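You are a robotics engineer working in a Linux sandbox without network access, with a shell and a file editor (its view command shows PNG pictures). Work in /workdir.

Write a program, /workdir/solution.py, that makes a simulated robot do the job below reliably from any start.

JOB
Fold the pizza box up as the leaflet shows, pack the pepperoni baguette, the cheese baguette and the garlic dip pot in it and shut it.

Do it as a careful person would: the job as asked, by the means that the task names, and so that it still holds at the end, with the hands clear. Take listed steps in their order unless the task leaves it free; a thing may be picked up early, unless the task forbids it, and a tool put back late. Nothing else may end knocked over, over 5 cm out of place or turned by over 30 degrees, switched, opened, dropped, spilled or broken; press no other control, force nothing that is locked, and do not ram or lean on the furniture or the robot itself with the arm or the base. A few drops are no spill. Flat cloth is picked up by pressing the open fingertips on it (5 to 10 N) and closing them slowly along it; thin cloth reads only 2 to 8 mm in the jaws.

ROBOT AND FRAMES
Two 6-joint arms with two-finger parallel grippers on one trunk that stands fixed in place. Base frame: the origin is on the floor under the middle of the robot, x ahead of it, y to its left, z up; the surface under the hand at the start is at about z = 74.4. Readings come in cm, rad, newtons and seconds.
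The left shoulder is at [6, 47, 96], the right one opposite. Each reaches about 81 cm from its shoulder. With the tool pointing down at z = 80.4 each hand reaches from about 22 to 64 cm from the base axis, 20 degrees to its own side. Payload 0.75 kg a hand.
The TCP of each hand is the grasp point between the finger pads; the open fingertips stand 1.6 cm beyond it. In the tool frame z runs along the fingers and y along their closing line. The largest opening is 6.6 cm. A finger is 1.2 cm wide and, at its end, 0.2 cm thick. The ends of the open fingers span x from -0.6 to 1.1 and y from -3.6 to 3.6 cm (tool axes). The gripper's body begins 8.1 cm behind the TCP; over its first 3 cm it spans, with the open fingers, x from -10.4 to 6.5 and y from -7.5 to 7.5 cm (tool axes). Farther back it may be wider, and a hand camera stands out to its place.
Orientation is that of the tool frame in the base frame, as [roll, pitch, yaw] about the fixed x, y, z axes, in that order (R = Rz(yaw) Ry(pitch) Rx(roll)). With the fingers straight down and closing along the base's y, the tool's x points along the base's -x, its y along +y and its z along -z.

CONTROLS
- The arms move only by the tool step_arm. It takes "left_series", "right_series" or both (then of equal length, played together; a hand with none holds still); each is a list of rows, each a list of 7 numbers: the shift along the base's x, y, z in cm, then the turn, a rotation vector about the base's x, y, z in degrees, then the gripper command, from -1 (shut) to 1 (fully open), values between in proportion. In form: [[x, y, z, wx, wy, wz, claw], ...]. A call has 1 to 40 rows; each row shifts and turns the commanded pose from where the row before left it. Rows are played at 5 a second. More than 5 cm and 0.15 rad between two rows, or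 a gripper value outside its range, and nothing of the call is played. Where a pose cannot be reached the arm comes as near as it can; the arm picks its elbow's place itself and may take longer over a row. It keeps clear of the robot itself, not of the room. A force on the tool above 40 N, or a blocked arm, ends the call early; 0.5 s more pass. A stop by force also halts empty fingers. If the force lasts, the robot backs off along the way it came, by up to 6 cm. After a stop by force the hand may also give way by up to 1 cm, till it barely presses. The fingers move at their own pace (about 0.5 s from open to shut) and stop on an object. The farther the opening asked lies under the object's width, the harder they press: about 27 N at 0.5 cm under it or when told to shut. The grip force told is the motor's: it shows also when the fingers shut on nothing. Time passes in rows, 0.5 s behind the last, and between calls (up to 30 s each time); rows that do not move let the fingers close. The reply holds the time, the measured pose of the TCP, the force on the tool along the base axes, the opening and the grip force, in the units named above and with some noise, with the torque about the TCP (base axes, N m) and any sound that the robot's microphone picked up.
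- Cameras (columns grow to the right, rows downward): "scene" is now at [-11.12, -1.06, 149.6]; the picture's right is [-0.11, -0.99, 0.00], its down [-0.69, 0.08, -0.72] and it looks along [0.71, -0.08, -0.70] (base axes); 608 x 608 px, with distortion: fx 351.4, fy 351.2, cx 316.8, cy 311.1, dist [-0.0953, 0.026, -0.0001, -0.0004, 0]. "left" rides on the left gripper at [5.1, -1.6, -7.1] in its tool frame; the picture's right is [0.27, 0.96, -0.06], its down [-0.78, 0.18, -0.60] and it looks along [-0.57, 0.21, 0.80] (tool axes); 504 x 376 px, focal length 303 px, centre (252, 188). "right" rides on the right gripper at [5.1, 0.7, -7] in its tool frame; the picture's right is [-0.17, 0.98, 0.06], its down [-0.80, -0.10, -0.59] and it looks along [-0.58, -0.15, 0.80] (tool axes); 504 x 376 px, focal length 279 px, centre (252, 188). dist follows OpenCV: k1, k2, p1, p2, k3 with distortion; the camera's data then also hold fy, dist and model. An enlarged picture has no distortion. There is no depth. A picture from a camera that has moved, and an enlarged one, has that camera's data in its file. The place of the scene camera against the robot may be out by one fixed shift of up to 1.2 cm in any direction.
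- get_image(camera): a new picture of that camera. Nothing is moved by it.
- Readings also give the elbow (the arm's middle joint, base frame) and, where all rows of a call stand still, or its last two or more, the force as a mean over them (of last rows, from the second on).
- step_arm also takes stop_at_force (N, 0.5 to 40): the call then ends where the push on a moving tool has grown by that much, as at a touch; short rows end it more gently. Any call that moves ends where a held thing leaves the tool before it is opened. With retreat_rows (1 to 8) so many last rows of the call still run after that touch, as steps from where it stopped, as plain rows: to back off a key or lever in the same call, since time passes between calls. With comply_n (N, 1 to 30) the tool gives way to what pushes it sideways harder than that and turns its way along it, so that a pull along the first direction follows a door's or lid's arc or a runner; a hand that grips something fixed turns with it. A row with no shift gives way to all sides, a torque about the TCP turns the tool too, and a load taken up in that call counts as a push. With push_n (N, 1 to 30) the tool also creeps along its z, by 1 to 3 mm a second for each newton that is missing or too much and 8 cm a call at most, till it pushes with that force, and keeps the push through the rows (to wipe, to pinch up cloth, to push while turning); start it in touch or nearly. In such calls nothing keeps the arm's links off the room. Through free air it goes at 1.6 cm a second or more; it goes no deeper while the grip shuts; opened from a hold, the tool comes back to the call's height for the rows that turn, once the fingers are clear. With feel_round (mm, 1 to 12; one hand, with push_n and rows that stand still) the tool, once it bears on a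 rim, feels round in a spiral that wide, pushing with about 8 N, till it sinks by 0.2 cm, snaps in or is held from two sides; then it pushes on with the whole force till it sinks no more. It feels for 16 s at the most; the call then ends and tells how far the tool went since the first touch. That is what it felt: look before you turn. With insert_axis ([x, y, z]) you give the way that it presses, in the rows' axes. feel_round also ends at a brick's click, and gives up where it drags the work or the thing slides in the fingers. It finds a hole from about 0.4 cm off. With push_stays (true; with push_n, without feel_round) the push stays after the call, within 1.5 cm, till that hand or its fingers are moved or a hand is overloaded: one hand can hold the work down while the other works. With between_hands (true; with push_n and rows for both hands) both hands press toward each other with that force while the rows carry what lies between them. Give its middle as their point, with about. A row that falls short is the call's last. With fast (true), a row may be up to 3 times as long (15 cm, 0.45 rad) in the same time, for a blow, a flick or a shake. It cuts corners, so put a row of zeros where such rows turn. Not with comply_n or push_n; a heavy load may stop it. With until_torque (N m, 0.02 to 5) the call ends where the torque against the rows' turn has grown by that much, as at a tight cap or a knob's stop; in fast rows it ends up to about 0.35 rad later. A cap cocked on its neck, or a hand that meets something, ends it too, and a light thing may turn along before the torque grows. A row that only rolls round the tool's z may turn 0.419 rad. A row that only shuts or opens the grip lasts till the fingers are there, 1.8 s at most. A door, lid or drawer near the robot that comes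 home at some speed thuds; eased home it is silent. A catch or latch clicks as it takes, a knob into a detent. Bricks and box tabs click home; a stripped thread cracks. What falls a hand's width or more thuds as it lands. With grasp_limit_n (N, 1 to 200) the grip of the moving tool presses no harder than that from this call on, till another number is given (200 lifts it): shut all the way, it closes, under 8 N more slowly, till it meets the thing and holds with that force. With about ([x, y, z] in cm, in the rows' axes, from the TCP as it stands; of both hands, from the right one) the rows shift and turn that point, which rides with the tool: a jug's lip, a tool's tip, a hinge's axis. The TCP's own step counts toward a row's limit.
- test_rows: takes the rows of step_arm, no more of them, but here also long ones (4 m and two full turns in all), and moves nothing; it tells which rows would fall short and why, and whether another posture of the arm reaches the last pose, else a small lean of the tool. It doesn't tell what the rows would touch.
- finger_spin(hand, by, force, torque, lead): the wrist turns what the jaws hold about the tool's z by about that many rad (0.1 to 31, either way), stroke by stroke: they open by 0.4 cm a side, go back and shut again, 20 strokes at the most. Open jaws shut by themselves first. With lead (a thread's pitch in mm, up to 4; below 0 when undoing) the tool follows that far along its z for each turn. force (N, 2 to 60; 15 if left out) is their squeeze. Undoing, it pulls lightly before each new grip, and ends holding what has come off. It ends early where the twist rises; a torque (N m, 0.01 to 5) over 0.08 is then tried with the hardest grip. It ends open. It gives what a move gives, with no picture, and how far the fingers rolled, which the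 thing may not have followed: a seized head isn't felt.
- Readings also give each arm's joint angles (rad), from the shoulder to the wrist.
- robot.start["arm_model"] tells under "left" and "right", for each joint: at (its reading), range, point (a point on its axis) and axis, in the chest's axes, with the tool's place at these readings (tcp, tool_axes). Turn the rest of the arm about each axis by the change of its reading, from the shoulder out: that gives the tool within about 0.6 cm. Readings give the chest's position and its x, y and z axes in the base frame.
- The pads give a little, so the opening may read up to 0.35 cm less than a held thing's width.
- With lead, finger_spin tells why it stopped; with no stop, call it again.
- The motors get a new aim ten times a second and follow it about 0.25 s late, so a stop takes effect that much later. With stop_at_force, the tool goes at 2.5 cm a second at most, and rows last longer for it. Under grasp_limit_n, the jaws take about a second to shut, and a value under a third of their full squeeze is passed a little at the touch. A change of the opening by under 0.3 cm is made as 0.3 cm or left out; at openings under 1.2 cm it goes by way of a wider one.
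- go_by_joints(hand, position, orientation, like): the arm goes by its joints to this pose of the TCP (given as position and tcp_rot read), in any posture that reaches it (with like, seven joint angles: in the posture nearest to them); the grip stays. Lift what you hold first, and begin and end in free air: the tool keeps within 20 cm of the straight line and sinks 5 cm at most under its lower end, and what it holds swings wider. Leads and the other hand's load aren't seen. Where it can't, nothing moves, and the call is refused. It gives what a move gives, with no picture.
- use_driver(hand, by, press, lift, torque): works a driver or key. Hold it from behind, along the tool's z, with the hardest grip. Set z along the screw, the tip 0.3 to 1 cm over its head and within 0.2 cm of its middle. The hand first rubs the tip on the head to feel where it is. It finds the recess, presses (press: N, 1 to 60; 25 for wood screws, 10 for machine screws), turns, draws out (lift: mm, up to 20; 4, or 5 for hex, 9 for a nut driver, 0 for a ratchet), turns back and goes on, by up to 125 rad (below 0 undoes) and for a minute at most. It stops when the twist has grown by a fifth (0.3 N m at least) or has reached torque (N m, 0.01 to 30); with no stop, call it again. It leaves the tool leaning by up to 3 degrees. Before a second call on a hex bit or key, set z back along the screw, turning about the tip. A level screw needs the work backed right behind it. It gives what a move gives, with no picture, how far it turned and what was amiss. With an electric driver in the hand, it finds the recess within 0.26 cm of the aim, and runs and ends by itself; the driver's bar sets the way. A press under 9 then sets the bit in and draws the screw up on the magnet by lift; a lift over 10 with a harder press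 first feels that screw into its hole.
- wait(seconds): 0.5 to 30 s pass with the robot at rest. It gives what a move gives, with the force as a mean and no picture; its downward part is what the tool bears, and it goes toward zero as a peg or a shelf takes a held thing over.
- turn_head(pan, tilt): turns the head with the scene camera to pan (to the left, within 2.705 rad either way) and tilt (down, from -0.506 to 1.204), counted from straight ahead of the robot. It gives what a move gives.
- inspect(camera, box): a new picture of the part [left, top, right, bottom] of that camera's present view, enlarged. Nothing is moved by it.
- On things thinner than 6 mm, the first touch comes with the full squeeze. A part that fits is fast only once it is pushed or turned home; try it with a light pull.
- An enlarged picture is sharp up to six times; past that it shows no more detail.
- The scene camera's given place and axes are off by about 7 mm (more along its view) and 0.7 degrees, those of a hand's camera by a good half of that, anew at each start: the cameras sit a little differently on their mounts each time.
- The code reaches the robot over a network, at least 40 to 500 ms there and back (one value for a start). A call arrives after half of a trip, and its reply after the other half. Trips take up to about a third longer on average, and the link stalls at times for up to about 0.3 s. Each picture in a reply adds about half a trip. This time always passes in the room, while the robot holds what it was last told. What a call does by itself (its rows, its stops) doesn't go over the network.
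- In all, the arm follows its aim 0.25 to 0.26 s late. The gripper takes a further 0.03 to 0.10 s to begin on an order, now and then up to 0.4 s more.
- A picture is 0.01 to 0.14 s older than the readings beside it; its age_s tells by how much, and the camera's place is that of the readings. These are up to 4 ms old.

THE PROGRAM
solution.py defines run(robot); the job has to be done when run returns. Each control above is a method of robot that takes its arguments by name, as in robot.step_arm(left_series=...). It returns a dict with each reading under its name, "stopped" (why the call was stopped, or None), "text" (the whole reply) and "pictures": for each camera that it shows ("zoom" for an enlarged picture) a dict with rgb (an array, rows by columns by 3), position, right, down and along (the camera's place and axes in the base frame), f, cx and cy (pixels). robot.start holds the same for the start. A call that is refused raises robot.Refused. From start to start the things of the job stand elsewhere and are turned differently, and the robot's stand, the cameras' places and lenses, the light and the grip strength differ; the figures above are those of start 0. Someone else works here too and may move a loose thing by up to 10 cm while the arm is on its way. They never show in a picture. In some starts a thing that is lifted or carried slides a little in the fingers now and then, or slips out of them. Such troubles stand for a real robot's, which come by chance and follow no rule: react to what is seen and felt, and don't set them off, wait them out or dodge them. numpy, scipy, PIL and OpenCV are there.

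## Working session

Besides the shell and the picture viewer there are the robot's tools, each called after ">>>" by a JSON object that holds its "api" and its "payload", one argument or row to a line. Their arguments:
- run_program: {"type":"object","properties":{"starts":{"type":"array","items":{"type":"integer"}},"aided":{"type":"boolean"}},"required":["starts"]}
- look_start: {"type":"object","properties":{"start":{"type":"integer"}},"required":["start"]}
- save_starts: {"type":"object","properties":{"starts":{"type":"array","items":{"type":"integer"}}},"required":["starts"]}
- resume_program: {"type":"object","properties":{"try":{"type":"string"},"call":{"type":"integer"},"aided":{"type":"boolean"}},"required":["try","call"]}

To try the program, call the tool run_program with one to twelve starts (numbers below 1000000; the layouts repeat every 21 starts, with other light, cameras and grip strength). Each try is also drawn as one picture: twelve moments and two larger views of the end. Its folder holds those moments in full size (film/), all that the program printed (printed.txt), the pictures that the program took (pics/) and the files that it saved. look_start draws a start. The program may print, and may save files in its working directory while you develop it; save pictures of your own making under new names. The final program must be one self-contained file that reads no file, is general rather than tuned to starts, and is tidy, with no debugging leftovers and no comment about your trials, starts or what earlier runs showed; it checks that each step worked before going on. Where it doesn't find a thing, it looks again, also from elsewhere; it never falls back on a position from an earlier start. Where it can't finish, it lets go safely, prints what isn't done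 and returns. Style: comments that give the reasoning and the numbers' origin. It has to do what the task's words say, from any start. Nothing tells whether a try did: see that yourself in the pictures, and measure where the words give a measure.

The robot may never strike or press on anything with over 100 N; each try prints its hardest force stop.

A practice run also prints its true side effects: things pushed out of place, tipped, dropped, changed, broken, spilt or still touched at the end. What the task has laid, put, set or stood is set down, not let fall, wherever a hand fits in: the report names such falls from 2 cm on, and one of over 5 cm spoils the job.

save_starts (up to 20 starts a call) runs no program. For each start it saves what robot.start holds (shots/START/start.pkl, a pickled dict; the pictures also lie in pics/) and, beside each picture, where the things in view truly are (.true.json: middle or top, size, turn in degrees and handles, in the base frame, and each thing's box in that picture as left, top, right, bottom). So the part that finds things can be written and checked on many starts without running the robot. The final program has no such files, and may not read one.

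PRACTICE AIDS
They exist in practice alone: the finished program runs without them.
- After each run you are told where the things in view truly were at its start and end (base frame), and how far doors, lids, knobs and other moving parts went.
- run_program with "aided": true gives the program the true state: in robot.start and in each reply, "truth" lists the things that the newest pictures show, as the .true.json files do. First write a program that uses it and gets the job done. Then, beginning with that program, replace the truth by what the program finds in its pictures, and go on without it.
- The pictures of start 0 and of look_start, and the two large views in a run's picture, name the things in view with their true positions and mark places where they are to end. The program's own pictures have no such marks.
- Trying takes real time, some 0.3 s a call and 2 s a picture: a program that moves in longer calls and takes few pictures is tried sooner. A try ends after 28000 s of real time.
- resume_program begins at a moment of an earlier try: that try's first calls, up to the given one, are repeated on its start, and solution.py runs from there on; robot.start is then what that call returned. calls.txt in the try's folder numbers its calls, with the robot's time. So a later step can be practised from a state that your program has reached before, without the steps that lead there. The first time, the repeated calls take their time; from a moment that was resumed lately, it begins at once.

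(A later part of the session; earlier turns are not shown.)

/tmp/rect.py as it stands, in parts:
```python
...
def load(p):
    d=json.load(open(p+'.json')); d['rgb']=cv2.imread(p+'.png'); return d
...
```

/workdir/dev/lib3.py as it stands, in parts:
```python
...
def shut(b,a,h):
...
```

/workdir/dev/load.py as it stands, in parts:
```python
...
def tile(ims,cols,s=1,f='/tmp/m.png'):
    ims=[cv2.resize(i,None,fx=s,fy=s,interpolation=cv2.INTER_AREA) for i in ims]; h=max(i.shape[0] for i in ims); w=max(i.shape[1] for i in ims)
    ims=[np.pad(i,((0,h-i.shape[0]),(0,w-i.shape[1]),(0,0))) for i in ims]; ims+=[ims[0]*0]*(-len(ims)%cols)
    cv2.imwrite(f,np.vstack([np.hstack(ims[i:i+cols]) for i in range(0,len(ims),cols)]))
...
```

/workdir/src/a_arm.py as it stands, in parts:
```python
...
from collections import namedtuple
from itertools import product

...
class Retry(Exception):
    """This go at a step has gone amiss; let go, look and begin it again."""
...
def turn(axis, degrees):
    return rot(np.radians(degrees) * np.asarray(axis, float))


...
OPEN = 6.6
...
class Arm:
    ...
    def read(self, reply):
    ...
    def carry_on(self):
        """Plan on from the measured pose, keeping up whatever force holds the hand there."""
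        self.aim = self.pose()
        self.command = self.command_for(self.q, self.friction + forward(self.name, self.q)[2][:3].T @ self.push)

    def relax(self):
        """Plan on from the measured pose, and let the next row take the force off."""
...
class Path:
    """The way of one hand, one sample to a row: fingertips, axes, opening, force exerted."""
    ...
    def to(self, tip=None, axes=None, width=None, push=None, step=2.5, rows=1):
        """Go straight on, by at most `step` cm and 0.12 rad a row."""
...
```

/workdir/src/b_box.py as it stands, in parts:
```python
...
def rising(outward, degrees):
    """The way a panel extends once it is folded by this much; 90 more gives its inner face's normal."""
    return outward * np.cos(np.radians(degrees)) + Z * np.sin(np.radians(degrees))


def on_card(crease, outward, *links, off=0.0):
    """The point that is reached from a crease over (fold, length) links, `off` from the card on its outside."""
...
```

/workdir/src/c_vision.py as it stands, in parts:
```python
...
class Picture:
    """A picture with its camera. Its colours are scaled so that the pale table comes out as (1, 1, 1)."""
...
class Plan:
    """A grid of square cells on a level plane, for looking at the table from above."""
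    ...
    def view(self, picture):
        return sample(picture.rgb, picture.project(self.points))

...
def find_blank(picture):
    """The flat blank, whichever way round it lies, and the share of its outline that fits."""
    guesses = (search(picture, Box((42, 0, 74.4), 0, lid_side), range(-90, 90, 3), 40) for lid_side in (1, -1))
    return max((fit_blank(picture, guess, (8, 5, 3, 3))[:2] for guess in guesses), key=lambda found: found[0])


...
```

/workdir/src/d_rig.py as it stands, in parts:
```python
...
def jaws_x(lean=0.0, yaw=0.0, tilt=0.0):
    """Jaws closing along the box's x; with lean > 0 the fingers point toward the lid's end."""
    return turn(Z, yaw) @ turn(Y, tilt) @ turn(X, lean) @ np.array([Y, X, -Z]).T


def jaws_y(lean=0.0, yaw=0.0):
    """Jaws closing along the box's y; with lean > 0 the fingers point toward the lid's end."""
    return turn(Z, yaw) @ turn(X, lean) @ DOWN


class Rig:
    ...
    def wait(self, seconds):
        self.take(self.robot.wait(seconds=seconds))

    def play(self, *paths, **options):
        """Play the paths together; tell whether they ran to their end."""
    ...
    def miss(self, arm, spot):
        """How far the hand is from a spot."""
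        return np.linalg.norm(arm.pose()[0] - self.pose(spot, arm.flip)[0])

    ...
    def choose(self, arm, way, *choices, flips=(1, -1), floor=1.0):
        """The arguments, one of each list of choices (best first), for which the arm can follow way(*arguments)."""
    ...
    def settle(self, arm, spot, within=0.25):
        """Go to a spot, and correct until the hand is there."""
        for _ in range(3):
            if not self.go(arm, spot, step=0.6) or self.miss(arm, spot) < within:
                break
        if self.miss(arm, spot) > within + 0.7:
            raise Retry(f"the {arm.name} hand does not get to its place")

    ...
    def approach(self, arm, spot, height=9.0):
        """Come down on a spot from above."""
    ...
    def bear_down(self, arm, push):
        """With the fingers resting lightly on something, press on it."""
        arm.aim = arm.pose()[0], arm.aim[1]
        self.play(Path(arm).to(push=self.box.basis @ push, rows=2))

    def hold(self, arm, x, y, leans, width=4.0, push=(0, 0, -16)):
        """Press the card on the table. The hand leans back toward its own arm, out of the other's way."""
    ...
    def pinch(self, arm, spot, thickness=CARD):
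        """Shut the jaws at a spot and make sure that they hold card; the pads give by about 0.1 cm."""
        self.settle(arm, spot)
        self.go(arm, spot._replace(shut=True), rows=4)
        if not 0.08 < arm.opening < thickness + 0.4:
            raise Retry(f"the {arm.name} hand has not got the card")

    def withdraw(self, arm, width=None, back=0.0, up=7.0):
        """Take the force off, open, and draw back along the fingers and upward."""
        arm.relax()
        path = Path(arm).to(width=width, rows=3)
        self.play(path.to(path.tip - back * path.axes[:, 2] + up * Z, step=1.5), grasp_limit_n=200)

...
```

View /tmp/m.png

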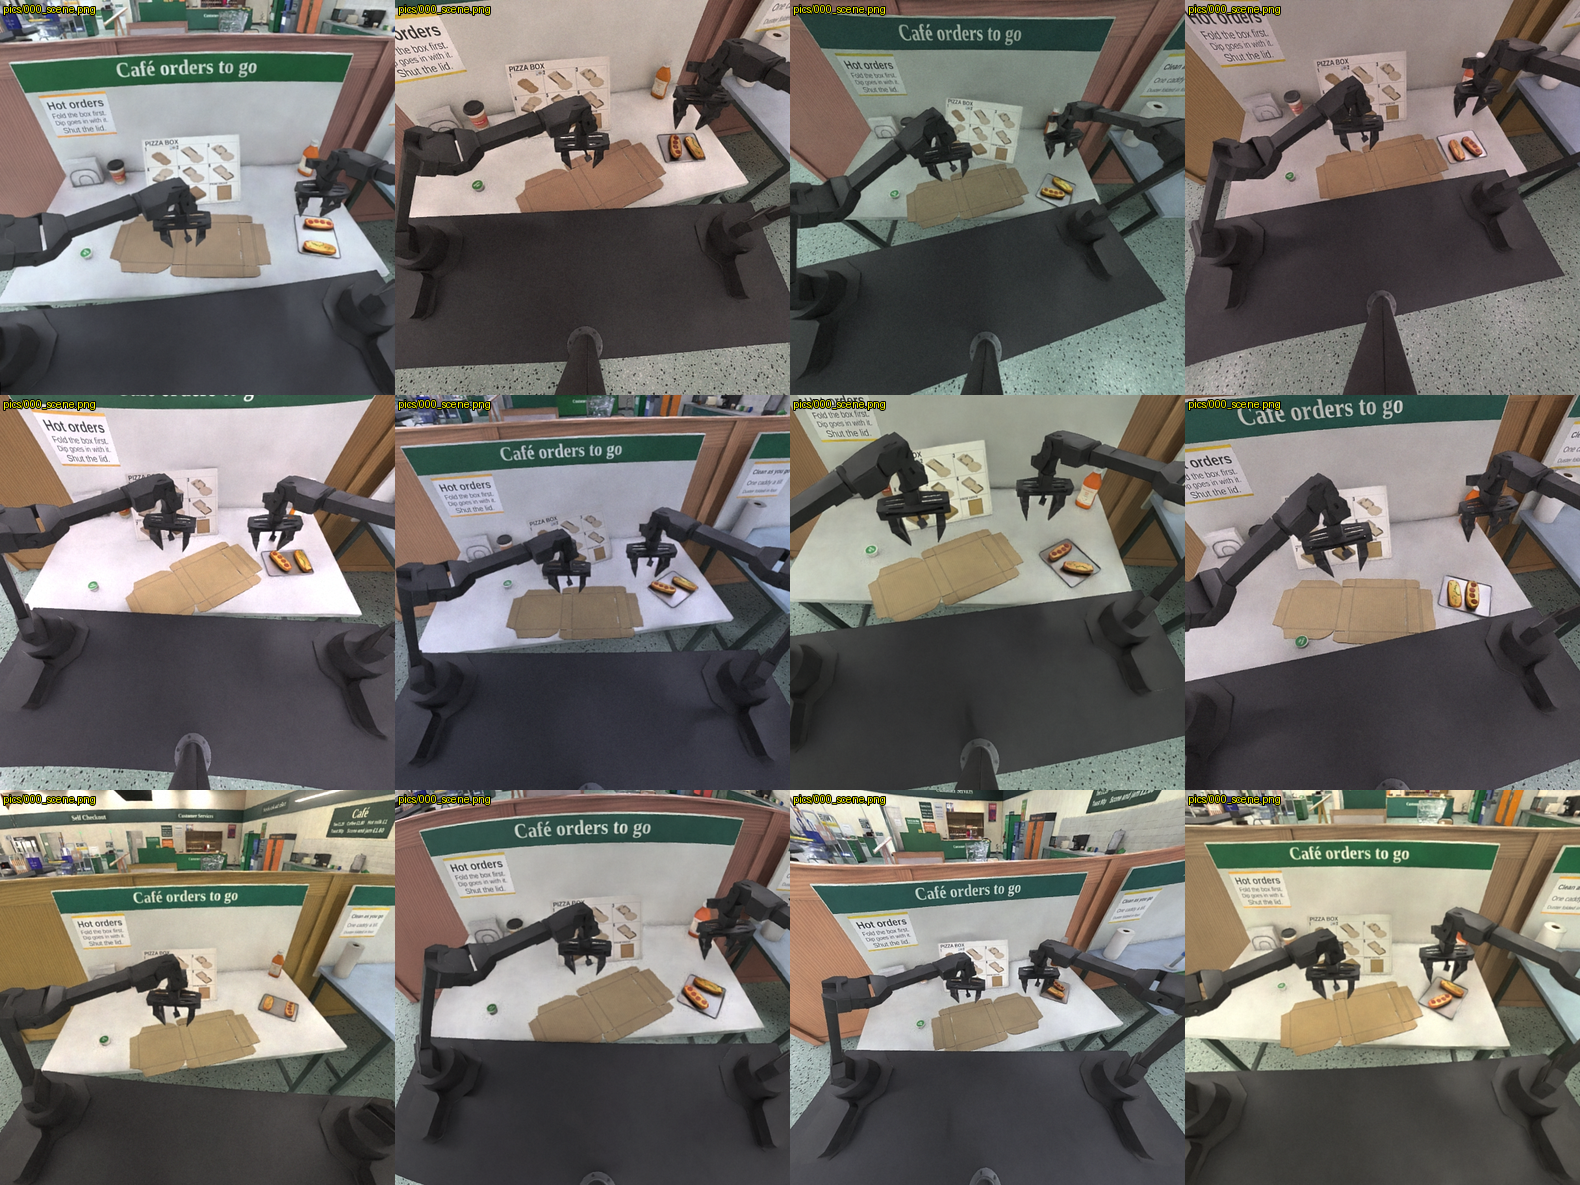

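```bash
cd /workdir && for e in 26 27 28 29 31 32 33 34 35 36 37; do echo "### e$e"; cat dev/e$e.py; done; cut -c1-170 runs/042_start0/printed.txt; cut -c1-170 runs/043_start0/printed.txt
```

```text
### e26
def run(robot):
    b=B(robot,0,74.38); b.look(); b.frame(); L,R=b.L,b.R
    crease_front(b,R); roll_over(b,R)
    release(b,L); b.park(R); b.park(L); b.look(); print(b.ang()); b.zoom(b.pb,90); b.look()
### e27
def run(robot):
    b=B(robot,0,74.38); b.look(); b.frame(); L,R=b.L,b.R
    roll_over(b,R)
    release(b,L); b.park(R); b.park(L); b.look(); print(b.ang()); b.zoom(b.pb,90); b.look()
### e28
def run(robot):
    b=B(robot,0,74.38); b.look(); b.frame(); L,R=b.L,b.R
    rep,at,ey=front_tools(b,R); R.width=0
    b.play(Path(R).to(*at(-10.35,2,0,0),step=.2)); rep('up')
    for z in (1.7,1.4,1.1,.8):
        R.carry_on(); b.play(Path(R).to(*at(-10.35,z,0,0),push=-10*Z,step=.2)); rep(z); print(b.last['text'][-150:])
    b.take(robot.wait(seconds=30)); rep('waited'); R.relax()
    for k in range(2):
        b.play(Path(R).to(width=1.6,rows=2).to(*at(-10.1,2.6,0,1.6),step=.4).to(*at(-10.35,2.6,0,0),rows=3)); rep('up')
        R.carry_on(); b.play(Path(R).to(*at(-10.35,.9,0,0),push=-10*Z,step=.2)); rep('down'); R.relax()
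    b.play(Path(R).to(width=1.4,rows=2).to(R.aim[0]+5*b.Rb[:,0]+.3*Z,step=.8).to(width=0,rows=3)); rep('moved')
    release(b,L); A=choose(b,L,X,[b.W(-7,-10.1,5)],[-40],[15])
    b.travel(L,b.W(-7,-10.1,7),A,width=0,high=9); b.look(); b.follow(L,[(b.W(-7,-10.1,5.7),A)],tol=.2)
    for f in (4,8,12,16,20):
        b.reaim(L); b.play(Path(L).to(push=-f*Z,rows=2)); b.rep(L,f,*FW[:3])
    b.zoom(b.W(0,-10,3),70); release(b,L); R.relax(); b.play(Path(R).to(width=3,rows=3).to(R.aim[0]+8*Z)); rep('off')
    b.park(R); b.park(L); b.look(); print(b.ang()); b.zoom(b.pb,90); b.look()
### e29
def run(robot):
    b=B(robot,0,74.38); b.look(); b.frame(); L,R=b.L,b.R
    pinch_wall(b,R,1,-6); b.play(Path(R).to(R.aim[0]-.3*b.Rb[:,0])); b.play(Path(R).to(width=3,rows=3).to(R.aim[0]+6*Z))
    crease_front(b,R); b.look(); roll_over(b,R)
    release(b,L); b.park(R); b.park(L); b.look(); print(b.ang()); b.zoom(b.pb,90); b.look()
### e31
def run(robot):
    b=B(robot,0,74.38); b.look(); b.frame(); L,R=b.L,b.R
    crease_lid(b,R,L)
    for s in (-1,1): fold_wing(b,L,R,s)
    fold_flap(b,L,R)
    b.park(R); b.park(L); b.look(); print(b.ang()); b.zoom(b.W(0,12,0),120); b.look()
### e32
def run(robot):
    b=B(robot,0,74.38); b.look(); b.frame(); L,R=b.L,b.R
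    for s in (1,-1): fold_wing(b,L,R,s)
    fold_flap(b,L,R)
    b.park(R); b.park(L); b.look(); print(b.ang()); b.zoom(b.W(0,12,0),120); b.look()
### e33
def run(robot):
    b=B(robot,0,74.38); b.look(); b.frame(); L,R=b.L,b.R
    shut(b,L,R)
    b.park(L); b.look(); print(b.ang()); b.zoom(b.W(0,0,3),90); b.look()
### e34
def run(robot):
    b=B(robot,0,74.38); b.look(); b.frame(); L,R=b.L,b.R
    def rep(t): print(t,(b.Rb.T@R.force).round(0),b.loc(R.pose()[0]),b.ang(*LD,'beL','fw')[4:])
    A=choose(b,R,X,[b.W(0,-8.5,6)],[40]); b.travel(R,b.W(0,-8.5,10),A,width=4,high=13)
    b.follow(R,[(b.W(0,-8.5,7),A)]); rep('on'); release(b,L); b.park(L); b.look()
    for z in (6.5,6,5.6,5.3,5,4.7,4.4):
        R.carry_on(); b.play(Path(R).to(b.W(0,-8.5,z),push=-4*Z,rows=3)); rep(z)
    b.zoom(b.W(0,0,3),90); b.take(robot.wait(seconds=5)); R.relax()
    for z in (5,5.5,6,7,9,13,20):
        b.play(Path(R).to(b.W(0,-8.5,z),rows=3)); rep(z)
    b.park(R); b.look(); b.take(robot.wait(seconds=30)); print(b.ang()); b.zoom(b.W(0,0,3),90); b.look()
### e35
def run(robot):
    b=B(robot,0,74.38); b.look(); b.frame(); L,R=b.L,b.R
    fold_flap(b,L,R); b.park(L); shift_box(b,R,7*Y)
    lift_lid(b,L,R); tuck(b,R,L)
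### e36
def run(robot):
    b=B(robot,0,74.38); b.look(); b.frame(); L,R=b.L,b.R; b.park(R)
    pack(b,R,'pepperoni baguette',4.3,-1.3,-8); b.park(R); pack(b,R,'cheese baguette',-4.3,-1.3,8); b.park(R)
    pack(b,L,'garlic dip pot',0,6.2,0,Y); b.park(L)
    lift_lid(b,L,R); tuck(b,R,L)
### e37
def run(robot):
    b=B(robot,0,74.38); b.look(); b.frame(); L,R=b.L,b.R
    tuck(b,R,L)
wall [10.19 -5.96  1.93] e [-0.11  0.04 -0.07] F [-2. -4.  3.] w 0.19 box [42.5, -9.7, 74.5] -12 t0 sL=83.3 sR=89.7
  chose right (0, 0, 35, 1, np.float64(0.0))
up [0. 0. 4.] [ 0.   -0.23 -0.12] 1.36  -9.7, 74.5] -11 t0 fw=31.0 top=5.8 in=5.0 sL=83.3 sR=85.6 feL=92.7 feR=91.2
pinch [ 8.  0. -5.] [-0.04  0.02  0.04] 0.22  -9.6, 74.5] -12 t0 fw=39.1 top=2.7 in=1.3 sL=83.3 sR=85.6 feL=92.7 feR=91.2
42 [-7. -9. 12.] [-0.14  0.32  0.38] 0.38  -9.6, 74.5] -12 t0 fw=45.9 top=18.1 in=1.3 sL=83.3 sR=85.6 feL=92.7 feR=91.2
38 [ -6. -10.   8.] [-0.05 -0.28 -0.32] 0.46  -9.6, 74.5] -12 t0 fw=27.5 top=72.7 in=1.3 sL=83.3 sR=85.6 feL=92.7 feR=91.2
25 [ -6. -11.  10.] [-0.03  0.12 -0.01] 0.22  -9.6, 74.5] -12 t0 fw=17.1 top=100.7 in=5.3 sL=83.3 sR=85.6 feL=92.7 feR=91.2
off [ 1.  1. -7.] [-0.18  0.33  0.07] 3.02  -9.6, 74.5] -11 t0 fw=15.0 top=60.4 in=1.5 sL=83.3 sR=85.6 feL=92.7 feR=91.2
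  chose right (0, 0, 35, 1, np.float64(0.0))
80 [  1.  -4. -11.] [0.06 0.29 0.15] 6.59  -9.6, 74.5] -11 t0 fw=82.0 top=60.4 in=1.5 sL=83.3 sR=85.6 feL=92.7 feR=91.2
89 [-8. -6.  5.] [-0.03  0.06 -0.01] 4.91  -9.6, 74.5] -11 t0 fw=87.0 top=59.6 in=1.4 sL=83.3 sR=85.6 feL=93.7 feR=92.1
75 [ 2. -1. -8.] [ 0.07 -0.13  0.03] 4.61  -9.6, 74.5] -11 t0 fw=85.0 top=68.5 in=2.1 sL=83.4 sR=85.6 feL=93.5 feR=92.0
91 [-5. -5.  6.] [ 0.09 -0.79 -0.78] 4.37  -9.6, 74.5] -11 t0 fw=77.1 top=95.8 in=7.9 sL=89.9 sR=89.9 feL=91.5 feR=88.8
105 [ -8. -12.  11.] [ 0.18 -0.71 -0.13] 4.32  -9.6, 74.5] -11 t0 fw=77.7 top=92.6 in=13.9 sL=90.2 sR=90.0 feL=92.1 feR=89.5
122 [-11. -18.  17.] [ 0.23 -0.14  0.38] 3.98  -9.6, 74.5] -11 t0 fw=86.2 top=89.3 in=20.8 sL=91.8 sR=91.4 feL=99.7 feR=97.6
136 [ -5. -11.  28.] [0.27 0.01 0.85] 3.82  -9.6, 74.5] -11 t0 fw=86.4 top=85.0 in=32.1 sL=91.7 sR=91.6 feL=97.3 feR=96.7
STOP stopped in row 4 (right hand): the held thing left the tool; the commanded pose is now the measured one
152 [3. 2. 0.] [0. 0. 0.] 2.46  -9.6, 74.5] -11 t0 fw=89.4 top=96.7 in=61.2 sL=90.2 sR=90.3 feL=90.0 feR=90.0
shut [6. 6. 2.] [0.02 0.05 0.01] 2.26  -9.4, 74.5] -11 t0 fw=88.7 top=92.0 in=68.9 sL=89.9 sR=90.2 feL=89.5 feR=89.5
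off [ 2.  1. -7.] [0.56 0.44 0.6 ] 3.07  -9.7, 74.5] -11 t0 fw=50.1 top=61.1 in=35.0 sL=83.4 sR=85.6 feL=89.8 feR=89.4
box [42.8, -9.7, 74.5] -11 t0 sL=83.4? sR=85.6? feL=89.8 feR=89.4 beL=92.5? fw=50.1 top=61.1 in=35.0 bw=3.2? lid=-1.7 wL=1.3 flap=0.0
  chose right (0, 0, 35, 1, np.float64(0.0))
low [ 5.  9. -2.] [-0.06  0.19  0.09] 3.31  -9.5, 74.5] -11 t0 fw=88.4 top=96.3 in=53.3 sL=90.1 sR=90.2 feL=89.5 feR=89.5
shut [ 8. 13.  0.] [0.18 0.13 0.21] 1.9  -9.5, 74.5] -11 t0 fw=88.6 top=83.4 in=81.9 sL=89.7 sR=89.9 feL=89.5 feR=89.5
(-10.1, 0.9, 0) [-1.  1.  6.] [0.19 0.16 0.25] 1.58  -9.5, 74.5] -11 t0 fw=88.9 top=76.2 in=93.5 sL=89.5 sR=89.8 feL=89.5 feR=89.5
(-10.3, 0.9, 0) [ 6. 10.  9.] [0.19 0.36 0.24] 1.57  -9.5, 74.5] -11 t0 fw=88.9 top=75.7 in=94.3 sL=89.5 sR=89.8 feL=89.5 feR=89.5
(-10.35, 1, 5) [13. 17.  0.] [0.05 0.05 0.12] 0.9  -9.6, 74.5] -11 t0 fw=89.9 top=70.7 in=109.5 sL=89.2 sR=89.6 feL=89.6 feR=89.6
(-10.35, 1.1, 10) [14. 19.  0.] [-0.18  0.06 -0.03] 1.14  -9.7, 74.5] -12 t0 fw=89.7 top=70.6 in=108.1 sL=89.2 sR=89.6 feL=89.6 feR=89.6
  ! heard click, click
(-10.35, 0.8, 0) [-8. -6. 18.] [-0.27 -0.24  0.23] 0.86  -9.8, 74.5] -12 t0 fw=89.7 top=80.5 in=99.9 sL=89.2 sR=89.6 feL=89.6 feR=89.6
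(-10.35, 0.7, -5) [-12. -11.  21.] [-0.19 -0.28  0.02] 0.91  -9.8, 74.5] -12 t0 fw=90.5 top=80.6 in=99.9 sL=89.2 sR=89.6 feL=90.0 feR=90.0
off [ 1.  1. -7.] [0.94 1.24 1.03] 3.04  -9.7, 74.5] -12 t0 fw=89.5 top=81.0 in=98.0 sL=89.2 sR=89.6 feL=89.6 feR=89.6
box [42.1, -9.7, 74.5] -12 t0 sL=89.2? sR=89.6? feL=89.6 feR=89.6 beL=92.5? fw=89.5 top=81.0 in=98.0 bw=2.1? lid=-2.3 wL=1.3 flap=0.0
```

```bash
cd /workdir && grep -l "'pose'" dev/e*.py; cat dev/e5.py | head -60; cat dev/top.py; cut -c1-150 runs/046_start0/printed.txt | head -42; tail -3 runs/052_start0/calls.txt | cut -c1-150; head -5 runs/052_start0/calls.txt | cut -c1-150
```

```text
dev/e3.py
def run(robot):
    b=B(robot,0,74.38); b.frame(); L,R=b.L,b.R
    b.park(L); b.park(R); b.look()
    b.travel(L,b.W(-5,8,2),b.Rb@turn(X,-35)@tool(-Z,X),width=5)
    b.play(Path(L).to(b.W(-5,8,0.5),step=.5).to(push=-14*Z,rows=3)); b.rep(L,'hold','sL')
    for tilt,lean,f in ((10,20,5),(10,20,8),(10,20,12),(5,0,5),(5,0,8),(5,0,12),(25,0,5),(25,0,8),(25,0,12),(25,20,8)):
        A=b.Rb@turn(Y,-tilt)@turn(X,lean)@tool(-Z,-X); off=A[:,1]*3.3+A[:,0]*0.4*np.sign(-A[2,0])
        def at(x,z): return b.W(x,-3,z)-off
        b.frame(); b.travel(R,at(-15.8,2),A,high=4)
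        p=Path(R).to(at(-15.8,0),step=.5).to(push=-4*Z)
        p.to(at(-15,0),step=.3).to(push=b.Rb@[f,0,-4],rows=3); b.play(p); b.rep(R,f'{tilt,lean,f} edge','sL'); p=Path(R)
        for a in (5,15,25):
            c,s=np.cos(np.radians(a)),np.sin(np.radians(a)); r=4.8
            p.to(at(-10.17-r*c,r*s),push=b.Rb@[f*c,0,-f*s+3],step=1)
        b.play(p); b.rep(R,'    up','sL')
        b.play(Path(R).to(at(-16,2),push=0*Z).to(at(-16,4))); print('    free',b.ang('sL'))
        if b.T['sL']['now']>0.4:
            b.play(Path(R).to(at(-13.5,4)).to(at(-13.5,0.3),step=.5).to(push=-8*Z,rows=2).to(at(-13.5,3),push=0*Z)); print('    flat',b.ang('sL'))
import pickle,json,sys,numpy as np,cv2
sys.path.insert(0,'/workdir/dev'); from vis0 import *
tiles=[]
for s in range(20):
    st=pickle.load(open(f'/workdir/shots/{s}/start.pkl','rb')); c=st['pictures']['scene']
    T=json.load(open(f'/workdir/shots/{s}/pics/000_scene.true.json')); T=T if isinstance(T,list) else T['things']; T={t['name']:t for t in T}
    z0=T['pizza box']['foot_top_z'][0]
    k=2.4; xs=np.arange(85,10,-1/k); ys=np.arange(65,-70,-1/k); G=np.stack(np.meshgrid(xs,ys,indexing='ij'),-1); P=np.dstack([G,np.full(G.shape[:2],z0)])
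    u=proj(c,P).astype('f4'); im=cv2.remap(c['rgb'][...,::-1].copy(),u[...,0],u[...,1],cv2.INTER_LINEAR)
    for n,v in PANELS.items():
        p=np.array(v[3])+[41,-7]; cv2.polylines(im,[np.c_[(65-p[:,1])*k,(85-p[:,0])*k].astype(int)],True,(255,0,0),1)
    cv2.putText(im,str(s),(3,20),0,.7,(0,255,255),2); tiles.append(im)
    g=lambda n:(T[n]['centre'][:2],T[n]['yaw']) if n in T else None
    print(s,g('pizza box'),g('baking tray'),g('garlic dip pot'))
cv2.imwrite('/tmp/m.png',np.vstack([np.hstack(tiles[i:i+4]) for i in range(0,20,4)]))
  chose left (0, 0, -50, 1, np.float64(0.0))
under [ 18.  -4. -10.] [0.09 0.05 0.  ] [40.4, -16.4, 74.5] -1 t0 lid=5.7 wR=1.3
  chose right (45, 0, 0, -1, np.float64(0.0))
hold [ 2.04 26.63  0.7 ] e [-0.12 -0.27 -0.75] F [-6. -6. 25.] w 3.01 box [40.3, -16.3, 75.1] -1 t3 sL=89.2
held [ 10.  -1. -10.] [ 0.26  0.86 -0.42] [40.3, -16.3, 75.1] -1 t3 lid=0.7 wR=22.1
35 [-16.  10.  -2.] [0.23 0.38 0.13] [40.1, -16.4, 75.1] -2 t3 lid=0.7 wR=26.8
50 [ 25.  -0. -16.] [0.41 0.38 0.06] [40.1, -16.4, 75.1] -2 t3 lid=0.7 wR=39.8
65 [ 22.   0. -13.] [0.43 0.38 0.26] [40.1, -16.4, 75.1] -2 t3 lid=0.7 wR=57.3
80 [22.  3. -6.] [0.28 0.42 0.42] [40.1, -16.4, 75.1] -2 t3 lid=0.7 wR=77.3
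95 [18.  6.  1.] [0.39 0.37 0.3 ] [40.1, -16.4, 75.1] -2 t3 lid=0.7 wR=93.1
110 [13. -2. -4.] [-2.6  -2.8  -0.77] [40.1, -16.4, 75.1] -2 t3 lid=0.7 wR=155.5
130 [11. -6. -3.] [-1.08 -0.98 -0.36] [40.1, -16.4, 75.1] -2 t3 lid=0.7 wR=151.9
150 [12. -5. -4.] [0.82 0.75 0.06] [40.1, -16.4, 75.1] -2 t3 lid=0.7 wR=149.0
170 [ 8. -1.  9.] [ 0.9   0.85 -0.  ] [40.1, -16.4, 75.1] -2 t3 lid=0.7 wR=172.0
off [-0. -1. -8.] [-0.3  -0.39 -0.27] [40.0, -16.5, 74.5] -3 t0 lid=2.8 wR=101.4
  chose left (0, 0, -50, 1, np.float64(0.0))
under [  3.  -1. -11.] [ 0.02 -0.01  0.02] [40.0, -16.6, 74.5] -3 t0 lid=3.8 wL=1.3
  chose right (45, 0, 0, -1, np.float64(0.0))
hold [-1.6  26.41  0.68] e [-0.25 -0.3  -0.94] F [ 1.  3. 21.] w 3.02 box [40.9, -16.5, 75.0] -1 t2 sL=89.2
held [  1.   2. -10.] [-0.33  0.21 -0.23] [41.0, -16.5, 75.0] -1 t2 lid=0.2 wL=30.3
35 [-7.  6.  4.] [0.1  0.09 0.04] [41.0, -16.6, 75.0] -1 t2 lid=0.2 wL=30.9
50 [-12.   7. -20.] [-0.11  0.02 -0.38] [41.1, -16.7, 75.0] -1 t2 lid=0.2 wL=36.8
65 [ -9.   5. -16.] [0.84 0.05 0.28] [41.2, -16.8, 75.0] -1 t2 lid=0.2 wL=74.3
80 [-14.   6.   2.] [0.16 0.05 0.1 ] [41.2, -16.8, 75.0] -1 t2 lid=0.2 wL=78.3
95 [-16.   7.   6.] [-0.01  0.09  0.02] [41.2, -16.8, 75.0] -1 t2 lid=0.2 wL=93.8
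110 [-17.   7.   6.] [-0.37  0.08 -0.27] [41.2, -16.8, 75.0] -1 t2 lid=0.2 wL=107.2
130 [-14.   7.   6.] [-0.41 -0.19 -0.14] [41.2, -16.8, 75.0] -1 t2 lid=0.2 wL=127.0
150 [-13.   5.   8.] [-0.35 -0.21 -0.08] [41.2, -16.8, 75.0] -1 t2 lid=0.2 wL=149.8
170 [-11.   3.  12.] [-0.5  -0.23 -0.04] [41.2, -16.8, 75.0] -1 t2 lid=0.2 wL=172.0
off [ 3. -1. -8.] [0.84 0.48 0.32] [41.2, -16.8, 74.5] -1 t0 lid=2.3 wL=101.0
  chose left (0, 0, -50, 1, np.float64(0.0))
under [-8.  2.  7.] [ 0.06 -0.04 -0.15] [41.2, -16.8, 74.5] -1 t0 bw=2.2 lid=2.3 wL=101.0 wR=101.4 flap=0.5
  chose right (45, 0, 0, -1, np.float64(0.0))
hold [-0.02 25.2   0.72] e [ 0.01 -0.03  0.01] F [-0.  2. 27.] w 3.04 box [41.2, -16.8, 74.9] -1 t2 sL=89.2
held [-6.  2.  2.] [ 0.06  0.03 -0.38] [41.2, -16.8, 74.9] -1 t2 bw=1.9 lid=0.2 wL=100.9 wR=101.4 flap=13.6
pushed [-7.  9.  3.] [-0.13 -0.42  0.41] [41.2, -16.8, 74.9] -1 t2 bw=1.9 lid=0.2 wL=100.9 wR=101.4 flap=98.1
110 [-5.  7.  8.] [-0.25 -0.55  0.08] [41.2, -16.8, 74.9] -1 t2 bw=1.9 lid=0.2 wL=100.9 wR=101.4 flap=120.0
130 [-8.  6.  8.] [-0.36  0.14 -0.39] [41.2, -16.8, 74.9] -1 t2 bw=1.9 lid=0.2 wL=100.9 wR=101.4 flap=134.8
150 [-8.  6.  9.] [-0.33  0.18 -0.51] [41.2, -16.8, 74.9] -1 t2 bw=1.9 lid=0.2 wL=100.9 wR=101.4 flap=159.2
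170 [-8.  4. 13.] [ 0.05  0.32 -0.05] [41.2, -16.8, 74.9] -1 t2 bw=1.9 lid=0.2 wL=100.9 wR=101.4 flap=172.0
off [ 1. -2. -9.] [0.96 0.02 0.65] [41.2, -16.8, 74.5] -2 t0 bw=1.9 lid=2.2 wL=100.9 wR=101.4 flap=103.6
box [41.2, -16.8, 74.5] -2 t0 sL=89.2 sR=89.6 beL=92.5? beR=93.4? fw=89.4 top=82.6 in=96.5 bw=1.9? lid=2.2? wL=100.9 wR=101.4? flap=103.6
409 1142.5 s wait
410 1143.0 s inspect
411 1143.7 s get_image
1 4.8 s step_arm
2 7.1 s step_arm
3 7.6 s get_image
4 11.2 s step_arm
5 12.8 s step_arm
```

```bash
cd /workdir && cat > src/e_fold.py <<'E'


# ------------------------------------------------------------------- folding
#
# A crease springs back to half the angle that it was bent to, or to 0.6 of it
# when it is held for some seconds. So every panel is bent well past upright.
# No fingertip gets under card that lies flat. So each crease is broken first:
# one hand presses the panel on the table while the other tips the rest of the
# box up. The panel then hovers, and a finger can push it on from below.

HANDLE = "far front ear"


def raise_ear(rig):
    """Bend the first edge up: an ear, whose short crease is the weakest."""
    arm = rig.front

    def way():
        return [Spot((12.1, -16.75, z), jaws_y(6), OPEN, -1) for z in (2, 0.1)]

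    # The outer finger stands on the table, 0.5 cm off the ear's end.
    above, on = way(*rig.choose(arm, way))
    rig.approach(arm, above)
    rig.go(arm, on, on._replace(push=-4 * Z), step=0.5, rows=2)
    rig.bear_down(arm, -14 * Z)
    # Level the hand till the inner finger takes the load: 14 N moved by 6.6 cm make 0.9 N m.
    outer, moments = rig.spot(arm, -1), []
    for lean in np.arange(5.3, -3, -0.7):
        rig.go(arm, outer._replace(attitude=jaws_y(lean)), fresh=False)
        moments.append(arm.moment @ rig.box.basis[:, 0])
        if abs(moments[-1] - moments[0]) > 0.6:
            break
    # 8 N against the ear's end carry it along by friction, and are too few to buckle it.
    rig.play(Path(arm).to(width=0).to(rows=3), grasp_limit_n=8)
    inner = rig.spot(arm, 1)
    rig.go(arm, *(inner._replace(attitude=jaws_y(lean - angle)) for angle in range(3, 37, 3)), fresh=False)
    carried = arm.opening > 4.5
    rig.go(arm, *(inner._replace(attitude=jaws_y(lean - angle)) for angle in (31, 26, 21)), fresh=False)
    rig.play(Path(arm).to(width=OPEN), grasp_limit_n=200)
    rig.withdraw(arm, back=3, up=2)
    if not carried:
        raise Retry("the ear slid off the finger")


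def tip_up(rig, lifter, presser, crease, outward, degrees, follow):
    """Tip the pinched box up about the crease of the pressed panel; the hand turns by a share of that."""
    held, pivot, axis = rig.spot(lifter), on_card(crease, outward), np.cross(Z, outward)

    def arc(first, last, count):
        return [held._replace(point=pivot + turn(axis, angle) @ (held.point - pivot),
                              attitude=turn(axis, follow * angle) @ held.attitude)
                for angle in np.linspace(first, last, count + 1)[1:]]

    if rig.go(lifter, *arc(0, degrees, 13)):
        rig.wait(4)
    reached = min(range(degrees + 1), key=lambda angle: rig.miss(lifter, *arc(0, angle, 1)))
    # The presser leaves half way down, or it would flatten the new crease again.
    rig.go(lifter, *arc(reached, reached / 2, 5))
    rig.withdraw(presser, up=9)
    rig.go(lifter, *arc(reached / 2, 0.5, 6))
    rig.withdraw(lifter, width=4, back=6, up=2)


def pinch_side(rig, arm, s, y, leans, z=2.0, flips=(1, -1)):
    """Take a standing side wall between the fingers."""
    own, fold = 1 if arm is rig.front else -1, rig.fold(f"{WHICH[s]} side")

    def way(lean):
        return [Spot(on_card((s * SIDE_X, y), s * X, (fold, r)), jaws_x(own * lean), 3.5) for r in (WALL + 1, z)]

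    above, on = way(*rig.choose(arm, way, leans, flips=flips))
    rig.approach(arm, above)
    rig.pinch(arm, on)


def crease_near_side(rig):
    """Break the near side's crease, lifting the blank by the ear that has been bent up."""
    if rig.fold(HANDLE) < 15:
        raise_ear(rig)
        rig.step_back({HANDLE: range(0, 30, 2)})
    arm = rig.front
    rig.hold(rig.rear, -11.7, 3, (25, 32, 40), width=0)

    def way():
        under = [Spot((12.2, y, z), jaws_y(45), 5, -1) for y, z in ((-17.3, 1.2), (-16.8, 0.55), (-15.4, 0.55), (-14.3, 1.2))]
        return under + [Spot(on_card((12.2, -EAR_Y), -Y, (fold, r)), jaws_y(90 - fold), 1.5) for fold, r in ((48, 3), (50, 1.5))]

    first, *under, astride, root = way(*rig.choose(arm, way))
    rig.approach(arm, first)
    for spot in under:
        rig.settle(arm, spot)
    rig.go(arm, astride, rows=5)
    rig.pinch(arm, root)
    tip_up(rig, arm, rig.rear, (-SIDE_X, 0), -X, 50, follow=0.8)


def flatten_ear(rig):
    """A bent ear would prop its side on the front wall."""
    rig.hold(rig.front, 12.2, -14.5, (25, 32, 40), width=0, push=-6 * Z)
    rig.wait(15)


def crease_far_side(rig):
    """Break the far side's crease, lifting the box by the near side."""
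    rig.hold(rig.front, 11.7, -6, (20, 28, 36, 44), width=0)
    pinch_side(rig, rig.rear, NEAR, 7, (40, 34, 46))
    tip_up(rig, rig.rear, rig.front, (SIDE_X, 0), X, 50, follow=0.6)


def fold_side(rig, s):
    """Push a hovering side up and on to 140 degrees, where its ears meet the end walls."""
    arm, outward, r = rig.front, s * X, WALL - 0.9
    rig.hold(rig.rear, 0, 4, (40, 45), width=5)

    def at(angle, radius, width, push=0.0, drop=0.0, lean=None):
        point = on_card((s * SIDE_X, -5.5), outward, (angle, radius)) - drop * Z
        return Spot(point, jaws_x(lean or chosen), width, s, -push * outward)

    chosen, = rig.choose(arm, lambda lean: [at(12, WALL + 1, OPEN, lean=lean), at(140, r, 3, lean=lean)], (20, 28, 36, 44))
    rig.approach(arm, at(13, WALL + 1, OPEN))
    rig.settle(arm, at(8, WALL - 0.15, OPEN))
    # The side's edge rides up the pad, 1 cm above the fingertip, till the fingertip meets the face.
    rig.go(arm, *(at(angle, WALL, OPEN, push=5, drop=1.05) for angle in range(27, 57, 7)), at(90, r - 0.3, 4, push=6), step=0.5)
    for _ in range(6):
        arm.carry_on()
        x, _, z = rig.spot(arm, s).point - (s * SIDE_X, 0, CARD / 2)
        angle = np.degrees(np.arctan2(z, s * x))
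        aim = min(angle + 20, 138)
        if angle > 132 or not rig.go(arm, at(aim, r, 3, push=7 * np.sin(np.radians(aim))), rows=3):
            break
    rig.wait(30)
    arm.relax()
    rig.go(arm, *(at(angle, r, 4) for angle in (115, 90, 70)), step=1, fresh=False)


def fold_sides(rig):
    rig.until("near side", 12, crease_near_side, {"near side": range(0, 40, 2)}, {HANDLE: range(0, 40, 2)}, tries=6)
    rig.until("near side", 74, partial(fold_side, s=NEAR), {"near side": range(12, 100, 2)})
    if rig.fold(HANDLE) > 10:
        rig.attempt(flatten_ear, {HANDLE: range(0, 30, 2)})
    # From the camera the far side has much the same outline at 20 degrees as at 60; the move tells which it is.
    rig.until("far side", 12, crease_far_side, {"far side": range(0, 40, 2)}, {"near side": range(50, 100, 2)})
    rig.until("far side", 74, partial(fold_side, s=FAR), {"far side": range(44, 100, 2)})
    rig.until("near side", 70, partial(fold_side, s=NEAR), {"near side": range(44, 100, 2)})


def fold_ear(rig, s, end, name):
    """Sweep an ear round into the box, and squeeze it flat against its side; it springs back to square."""
    arm, holder = (rig.front, rig.rear)[::-end]
    rig.hold(holder, 0, -3.5 * end, (35, 40, 45))

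    def spots(places, finger, lean, yaw, tilt):
        """Places are counted from the ear's crease: inward, along the side, up; then comes the opening."""
        attitude = jaws_x(-end * lean, s * end * yaw, -s * tilt)
        return [Spot((s * (SIDE_X - u), end * (EAR_Y - v), z), attitude, width, s * finger) for u, v, z, width in places]

    if rig.fold(name) < 45:
        # The outer finger breaks the crease low down, where its push does not tip the side over.
        way = partial(spots, [(u, v, z, 5) for u, v, z in (
            (-2.6, -4.6, 6), (-2.2, -4.6, 1.1), (0.5, -4.6, 1.1), (2.6, -3.6, 1.1), (3.9, -1.8, 1.1),
            (4.2, 0.3, 1.1), (3.8, 1.5, 1.1), (3.6, -3, 1.5), (3.6, -3, 7))], 1)
        above, beside, *sweep, back, up = way(*rig.choose(arm, way, (20, 30, 40), (0, 10, 20, 30), (0,)))
        rig.approach(arm, above)
        rig.settle(arm, beside, 0.5)
        rig.go(arm, *sweep[:2], step=0.7)
        rig.go(arm, *sweep[2:], step=0.7)
        arm.relax()
        rig.go(arm, back, up, step=1.5, fresh=False)
    # The inner finger takes over. The squeeze comes 0.5 cm inward, so that the side is not pulled open.
    way = partial(spots, [(1.8, -4.6, 7, 6), (1.8, -4.6, 2.4, 6), (3.2, -2, 2.4, 6), (3.4, 0.5, 2.4, 6),
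                          (2.8, 2.5, 2.4, 5.6), (1.7, 3.6, 2.4, 3), (0.5, 3.8, 2.4, 0)], -1)
    above, beside, *sweep = way(*rig.choose(arm, way, (20, 30, 40, 45), (0, 10, 20), (0, 5, 10)))
    rig.approach(arm, above, height=7)
    rig.settle(arm, beside, 0.5)
    rig.go(arm, *sweep[:2])
    rig.go(arm, *sweep[2:], rows=3)
    rig.withdraw(arm, width=2.5, up=6)


def stand_side_up(rig, s):
    """Bring a side that has sagged back to upright."""
    rig.hold(rig.rear, 0, 4, (40, 45))
    pinch_side(rig, rig.front, s, -4, (25, 33, 41), z=3)
    rig.go(rig.front, rig.spot(rig.front)._replace(point=on_card((s * SIDE_X, -4), s * X, (102, 3))), rows=4)


def fold_ears(rig):
    for (end, which), s in product(((-1, "front"), (1, "back")), (NEAR, FAR)):
        ear, side = f"{WHICH[s]} {which} ear", f"{WHICH[s]} side"
        rig.until(ear, 76, partial(fold_ear, s=s, end=end, name=ear), {ear: range(0, 116, 4), side: range(66, 98, 4)})
    for s, which in WHICH.items():
        if rig.fold(f"{which} side") < 80:
            rig.attempt(partial(stand_side_up, s=s), {f"{which} side": range(66, 98, 2)})


def on_front(wall, strip, inner, r, off=0.0):
    """The point r along the inner wall, at these folds of the front wall, its top strip and the inner wall."""
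    return on_card((0, -WALL_Y), -Y, (wall, WALL), (strip, STRIP), (inner, r), off=off)


def crease_front_wall(rig):
    rig.hold(rig.front, 0, -12.4, (30, 38), width=0)
    pinch_side(rig, rig.rear, NEAR, 5, (40, 34, 46))
    tip_up(rig, rig.rear, rig.front, (0, -WALL_Y), -Y, 35, follow=0.8)


def crease_top_strip(rig):
    """Pinch the hovering front across its two upper creases and twist, which breaks the lower of them.

    Pushing alone would only bend the front wall over the ears.
    """
    arm = rig.front
    rig.hold(rig.rear, 0, 3, (45,), push=(0, -3, -16))

    def astride(wall, strip, r=-STRIP - 0.45, width=1.3):
        return Spot(on_front(wall, strip, 0, r), jaws_y(90 - wall - strip), width)

    first, under = (Spot((0, y, z), jaws_y(35), 6, -1) for y, z in ((-22.3, 1.5), (-20, 0.8)))
    twist = [astride(*folds)._replace(push=-2 * Z, shut=True) for folds in ((42, 30), (38, 60), (25, 100))]
    rig.choose(arm, lambda: [first, astride(42, 0), twist[-1]])
    rig.approach(arm, first)
    rig.settle(arm, under, 0.4)
    rig.go(arm, *(Spot(on_front(wall, 0, 0, r), jaws_y(40), 4, -1) for wall, r in ((15, 3.7), (30, 3.3), (40, 3))),
           astride(42, 0, 2), step=0.6)
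    rig.pinch(arm, astride(42, 0))
    for spot in twist:
        rig.go(arm, spot, step=0.4)
    rig.wait(30)
    rig.go(arm, astride(22, 58)._replace(shut=True), step=0.7)
    rig.withdraw(arm, width=3, back=7, up=0)


def roll_front_over(rig):
    """One finger stands the front wall up; the other rolls the inner wall over the ears, till its tabs click."""
    arm, clicks = rig.front, rig.clicks
    rig.hold(rig.rear, 0, 3, (45,), push=(0, -3, -16))

    def backing(wall, push=0.0):
        return Spot(on_front(wall, 0, 0, -1.5, off=0.2), jaws_y(50), OPEN, -1, push * rising(-Y, wall + 90))

    def spanning(strip, inner):
        point, (_, y, z) = on_front(89, strip, inner, 3.7, off=0.2), backing(89).point
        return between((0, y - 0.05, min(z, point[2])), point, push=(0, 5, -2))

    first, wall = Spot((0, -22, 6), jaws_y(50), OPEN, -1), rig.fold("front wall")
    rig.choose(arm, lambda: [first, backing(15), spanning(90, 72)])
    rig.approach(arm, first)
    rig.go(arm, first._replace(point=(0, -16, 1.3)))
    rig.settle(arm, backing(wall - 5), 0.4)
    rig.go(arm, *(backing(angle, push=5) for angle in np.linspace(wall, 80, 8)), step=0.6)
    rig.settle(arm, backing(89)._replace(width=4.9), 0.2)
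    for folds in ((68, 0), (85, 3), (92, 15), (92, 30), (92, 45), (92, 60), (90, 72)):
        # When the crease gives, the robot may take that for a lost grip and stop.
        if not rig.go(arm, spanning(*folds), step=0.5, rows=3):
            rig.go(arm, spanning(*folds), step=0.5, rows=3)
    # The tabs scrape on the base. Squeezing low down and rocking the hand walks them to their slots.
    for y, z, lean in ((-9.9, 0.9, 0), (-10.1, 0.9, 0), (-10.3, 0.9, 0)) + 3 * (
            (-10.35, 1, 5), (-10.35, 1.1, 10), (-10.35, 0.8, 0), (-10.35, 0.7, -5)):
        rig.go(arm, Spot((0, y, z), jaws_y(lean), 0), rows=3)
        if rig.clicks >= clicks + 2 and lean <= 0:
            break
    rig.withdraw(arm, width=3, up=8)


def fold_front(rig):
    rig.until("front wall", 7, crease_front_wall, {"front wall": range(0, 30)})
    rig.until("top strip", 40, crease_top_strip, {"front wall": range(0, 48, 4), "top strip": range(0, 88, 8)})
    # Unless the tabs hold it, the front wall springs back to about 50 degrees.
    rig.until("front wall", 82, roll_front_over,
              {"front wall": range(18, 91, 9), "top strip": (60, 81), "inner wall": (0, 20, 40, 60, 98)})


def on_lid(wall, lid, r, off=0.0):
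    """The point r along the lid, at these folds of the back wall and the lid."""
    return on_card((0, WALL_Y), Y, (wall, WALL), (lid, r), off=off)


def pinch_front_wall(rig):
    def way(tilt):
        return [Spot((0, -10.3, z), turn(Y, -tilt) @ jaws_y(), 3.5) for z in (6.5, 2.5)]

    above, on = way(*rig.choose(rig.front, way, (0, 10, 20)))
    rig.approach(rig.front, above)
    rig.pinch(rig.front, on, thickness=3 * CARD)


def crease_lid(rig):
    rig.hold(rig.rear, 0, 17.5, (40,))
    pinch_front_wall(rig)
    tip_up(rig, rig.front, rig.rear, (0, LID_Y), Y, 40, follow=0.9)


def hover_lid(rig):
    """At 3 degrees the lid's end is 1 cm off the table, which lets a fingertip in."""
    rig.until("lid", 3, crease_lid, {"lid": np.arange(0, 20, 0.5)})


def fold_wing(rig, s):
    """Slip a finger under the wing's corner, press the lid down beside it, and push the wing over."""
    arm, outward = rig.rear, s * X

    def at(x, y, z, lean=None):
        return Spot((s * (WING_X + x), y, z), jaws_y(-(lean or chosen)), 5, 1)

    def pushing(angle, push=6.0):
        # Up to 90 degrees the finger's flank bears on the wing's edge, from 125 on its tip on the face.
        r, wider, lower = (np.interp(angle, (90, 125, 165), values) for values in ((3.4, 3.1, 3.1), (0.95, 0.5, 0.2), (0.9, -0.3, -0.3)))
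        x, _, z = r * rising(X, angle)
        return at(x + wider, 32.5, z - lower)._replace(push=push * rising(outward, angle + 90))

    chosen, = rig.choose(arm, lambda lean: [at(3.4, 36.5, 1.5, lean), at(-3, 32.5, 1, lean)], (50, 45, 40))
    rig.approach(arm, at(3.4, 36.5, 1.5))
    rig.settle(arm, at(3.4, 32.3, 0.65))
    rig.go(arm, at(3.4, 32.3, 1.2), rows=2)
    rig.hold(rig.front, 2 * s, 26.5, (45,), width=3, push=3 * outward - 16 * Z)
    # 165 degrees leave the wing leaning in by a few, so that it finds its way inside the side wall.
    for angle in (35, 50, 65, 80, 95, 110, 130, 150, 165):
        rig.go(arm, pushing(angle), rows=3)
    rig.wait(5)
    arm.relax()
    rig.go(arm, *(pushing(angle, 0) for angle in (150, 125)), at(0, 32.5, 3.4), at(1.5, 32.5, 3.5), fresh=False)
    rig.withdraw(arm, up=5)


def fold_flap(rig):
    """Fold the flap so that it rests at about 70 degrees: its spring against the front wall keeps the box shut."""
    arm = rig.rear

    def pushing(angle, lean, push=6.5):
        return Spot(on_card((0, FLAP_Y), Y, (angle, 3.1)), jaws_y(-lean), 3, 1, push * rising(Y, angle + 90))

    first, under = (Spot((0, FLAP_Y + y, z), jaws_y(-50), 6, 1) for y, z in ((6, 1.5), (2.8, 0.65)))
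    rig.choose(arm, lambda: [first, pushing(120, 25)])
    rig.approach(arm, first)
    rig.settle(arm, under)
    rig.hold(rig.front, 0, 25, (45,), width=3, push=(0, 3, -16))
    rig.go(arm, pushing(22, 45), pushing(43, 35), pushing(65, 25), pushing(90, 35), step=0.4)
    for angle in (105, 120):
        rig.go(arm, pushing(angle, 25), rows=3)
    rig.wait(5)
    arm.relax()
    rig.go(arm, *(pushing(angle, 25, 0) for angle in (100, 80, 50)), fresh=False)
    rig.withdraw(arm, back=3, up=4)


def fold_lid_edges(rig):
    # The front hand has to reach the lid, 26 cm behind the box's middle.
    slide_box(rig, -17)
    lid = {"lid": np.arange(0, 15, 0.5)}
    for s in (FAR, NEAR):
        wing = f"{WHICH[s]} wing"
        rig.until(wing, 88, partial(fold_wing, s=s), {wing: [0, 15, *range(50, 112, 3)], **lid}, before=hover_lid)
    rig.until("flap", 58, fold_flap, {"flap": range(0, 100, 4), **lid}, before=hover_lid)
    hover_lid(rig)
E
cat > /tmp/t4.py <<'E'
exec(open('/workdir/dev/load.py').read())
ims=[]
src=[pickle.load(open(f'/workdir/runs/005_start{s}/log.pkl','rb'))[0][0]['pic'] for s in (0,9,2)]+[pickle.load(open(f'/workdir/shots/{s}/start.pkl','rb'))['pictures']['scene'] for s in (10,12,14)]
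for c in src:
    p=Picture(c); fit,b=find_blank(p); plan=Plan(b.origin[2]); rgb=plan.view(p); light=rgb.mean(2)
    f=lambda a:np.ascontiguousarray(np.clip(a,0,255).astype('u1').transpose(1,0,2)[::-1,::-1])
    rough=cv2.morphologyEx(light,cv2.MORPH_GRADIENT,np.ones((3,3)))/light
    ims+=[f(rgb[...,::-1]*200),f(np.dstack([light<.55,np.ptp(rgb,axis=2)>.12*light,rough>.1])*255)]
tile(ims,4,1.5)
E
sed -i 's/^from itertools import product/from functools import partial\nfrom itertools import product/' src/a_arm.py; python3 /tmp/t4.py
```

```text
/tmp/t4.py:7: RuntimeWarning: divide by zero encountered in divide
  rough=cv2.morphologyEx(light,cv2.MORPH_GRADIENT,np.ones((3,3)))/light
/tmp/t4.py:7: RuntimeWarning: invalid value encountered in divide
  rough=cv2.morphologyEx(light,cv2.MORPH_GRADIENT,np.ones((3,3)))/light
```

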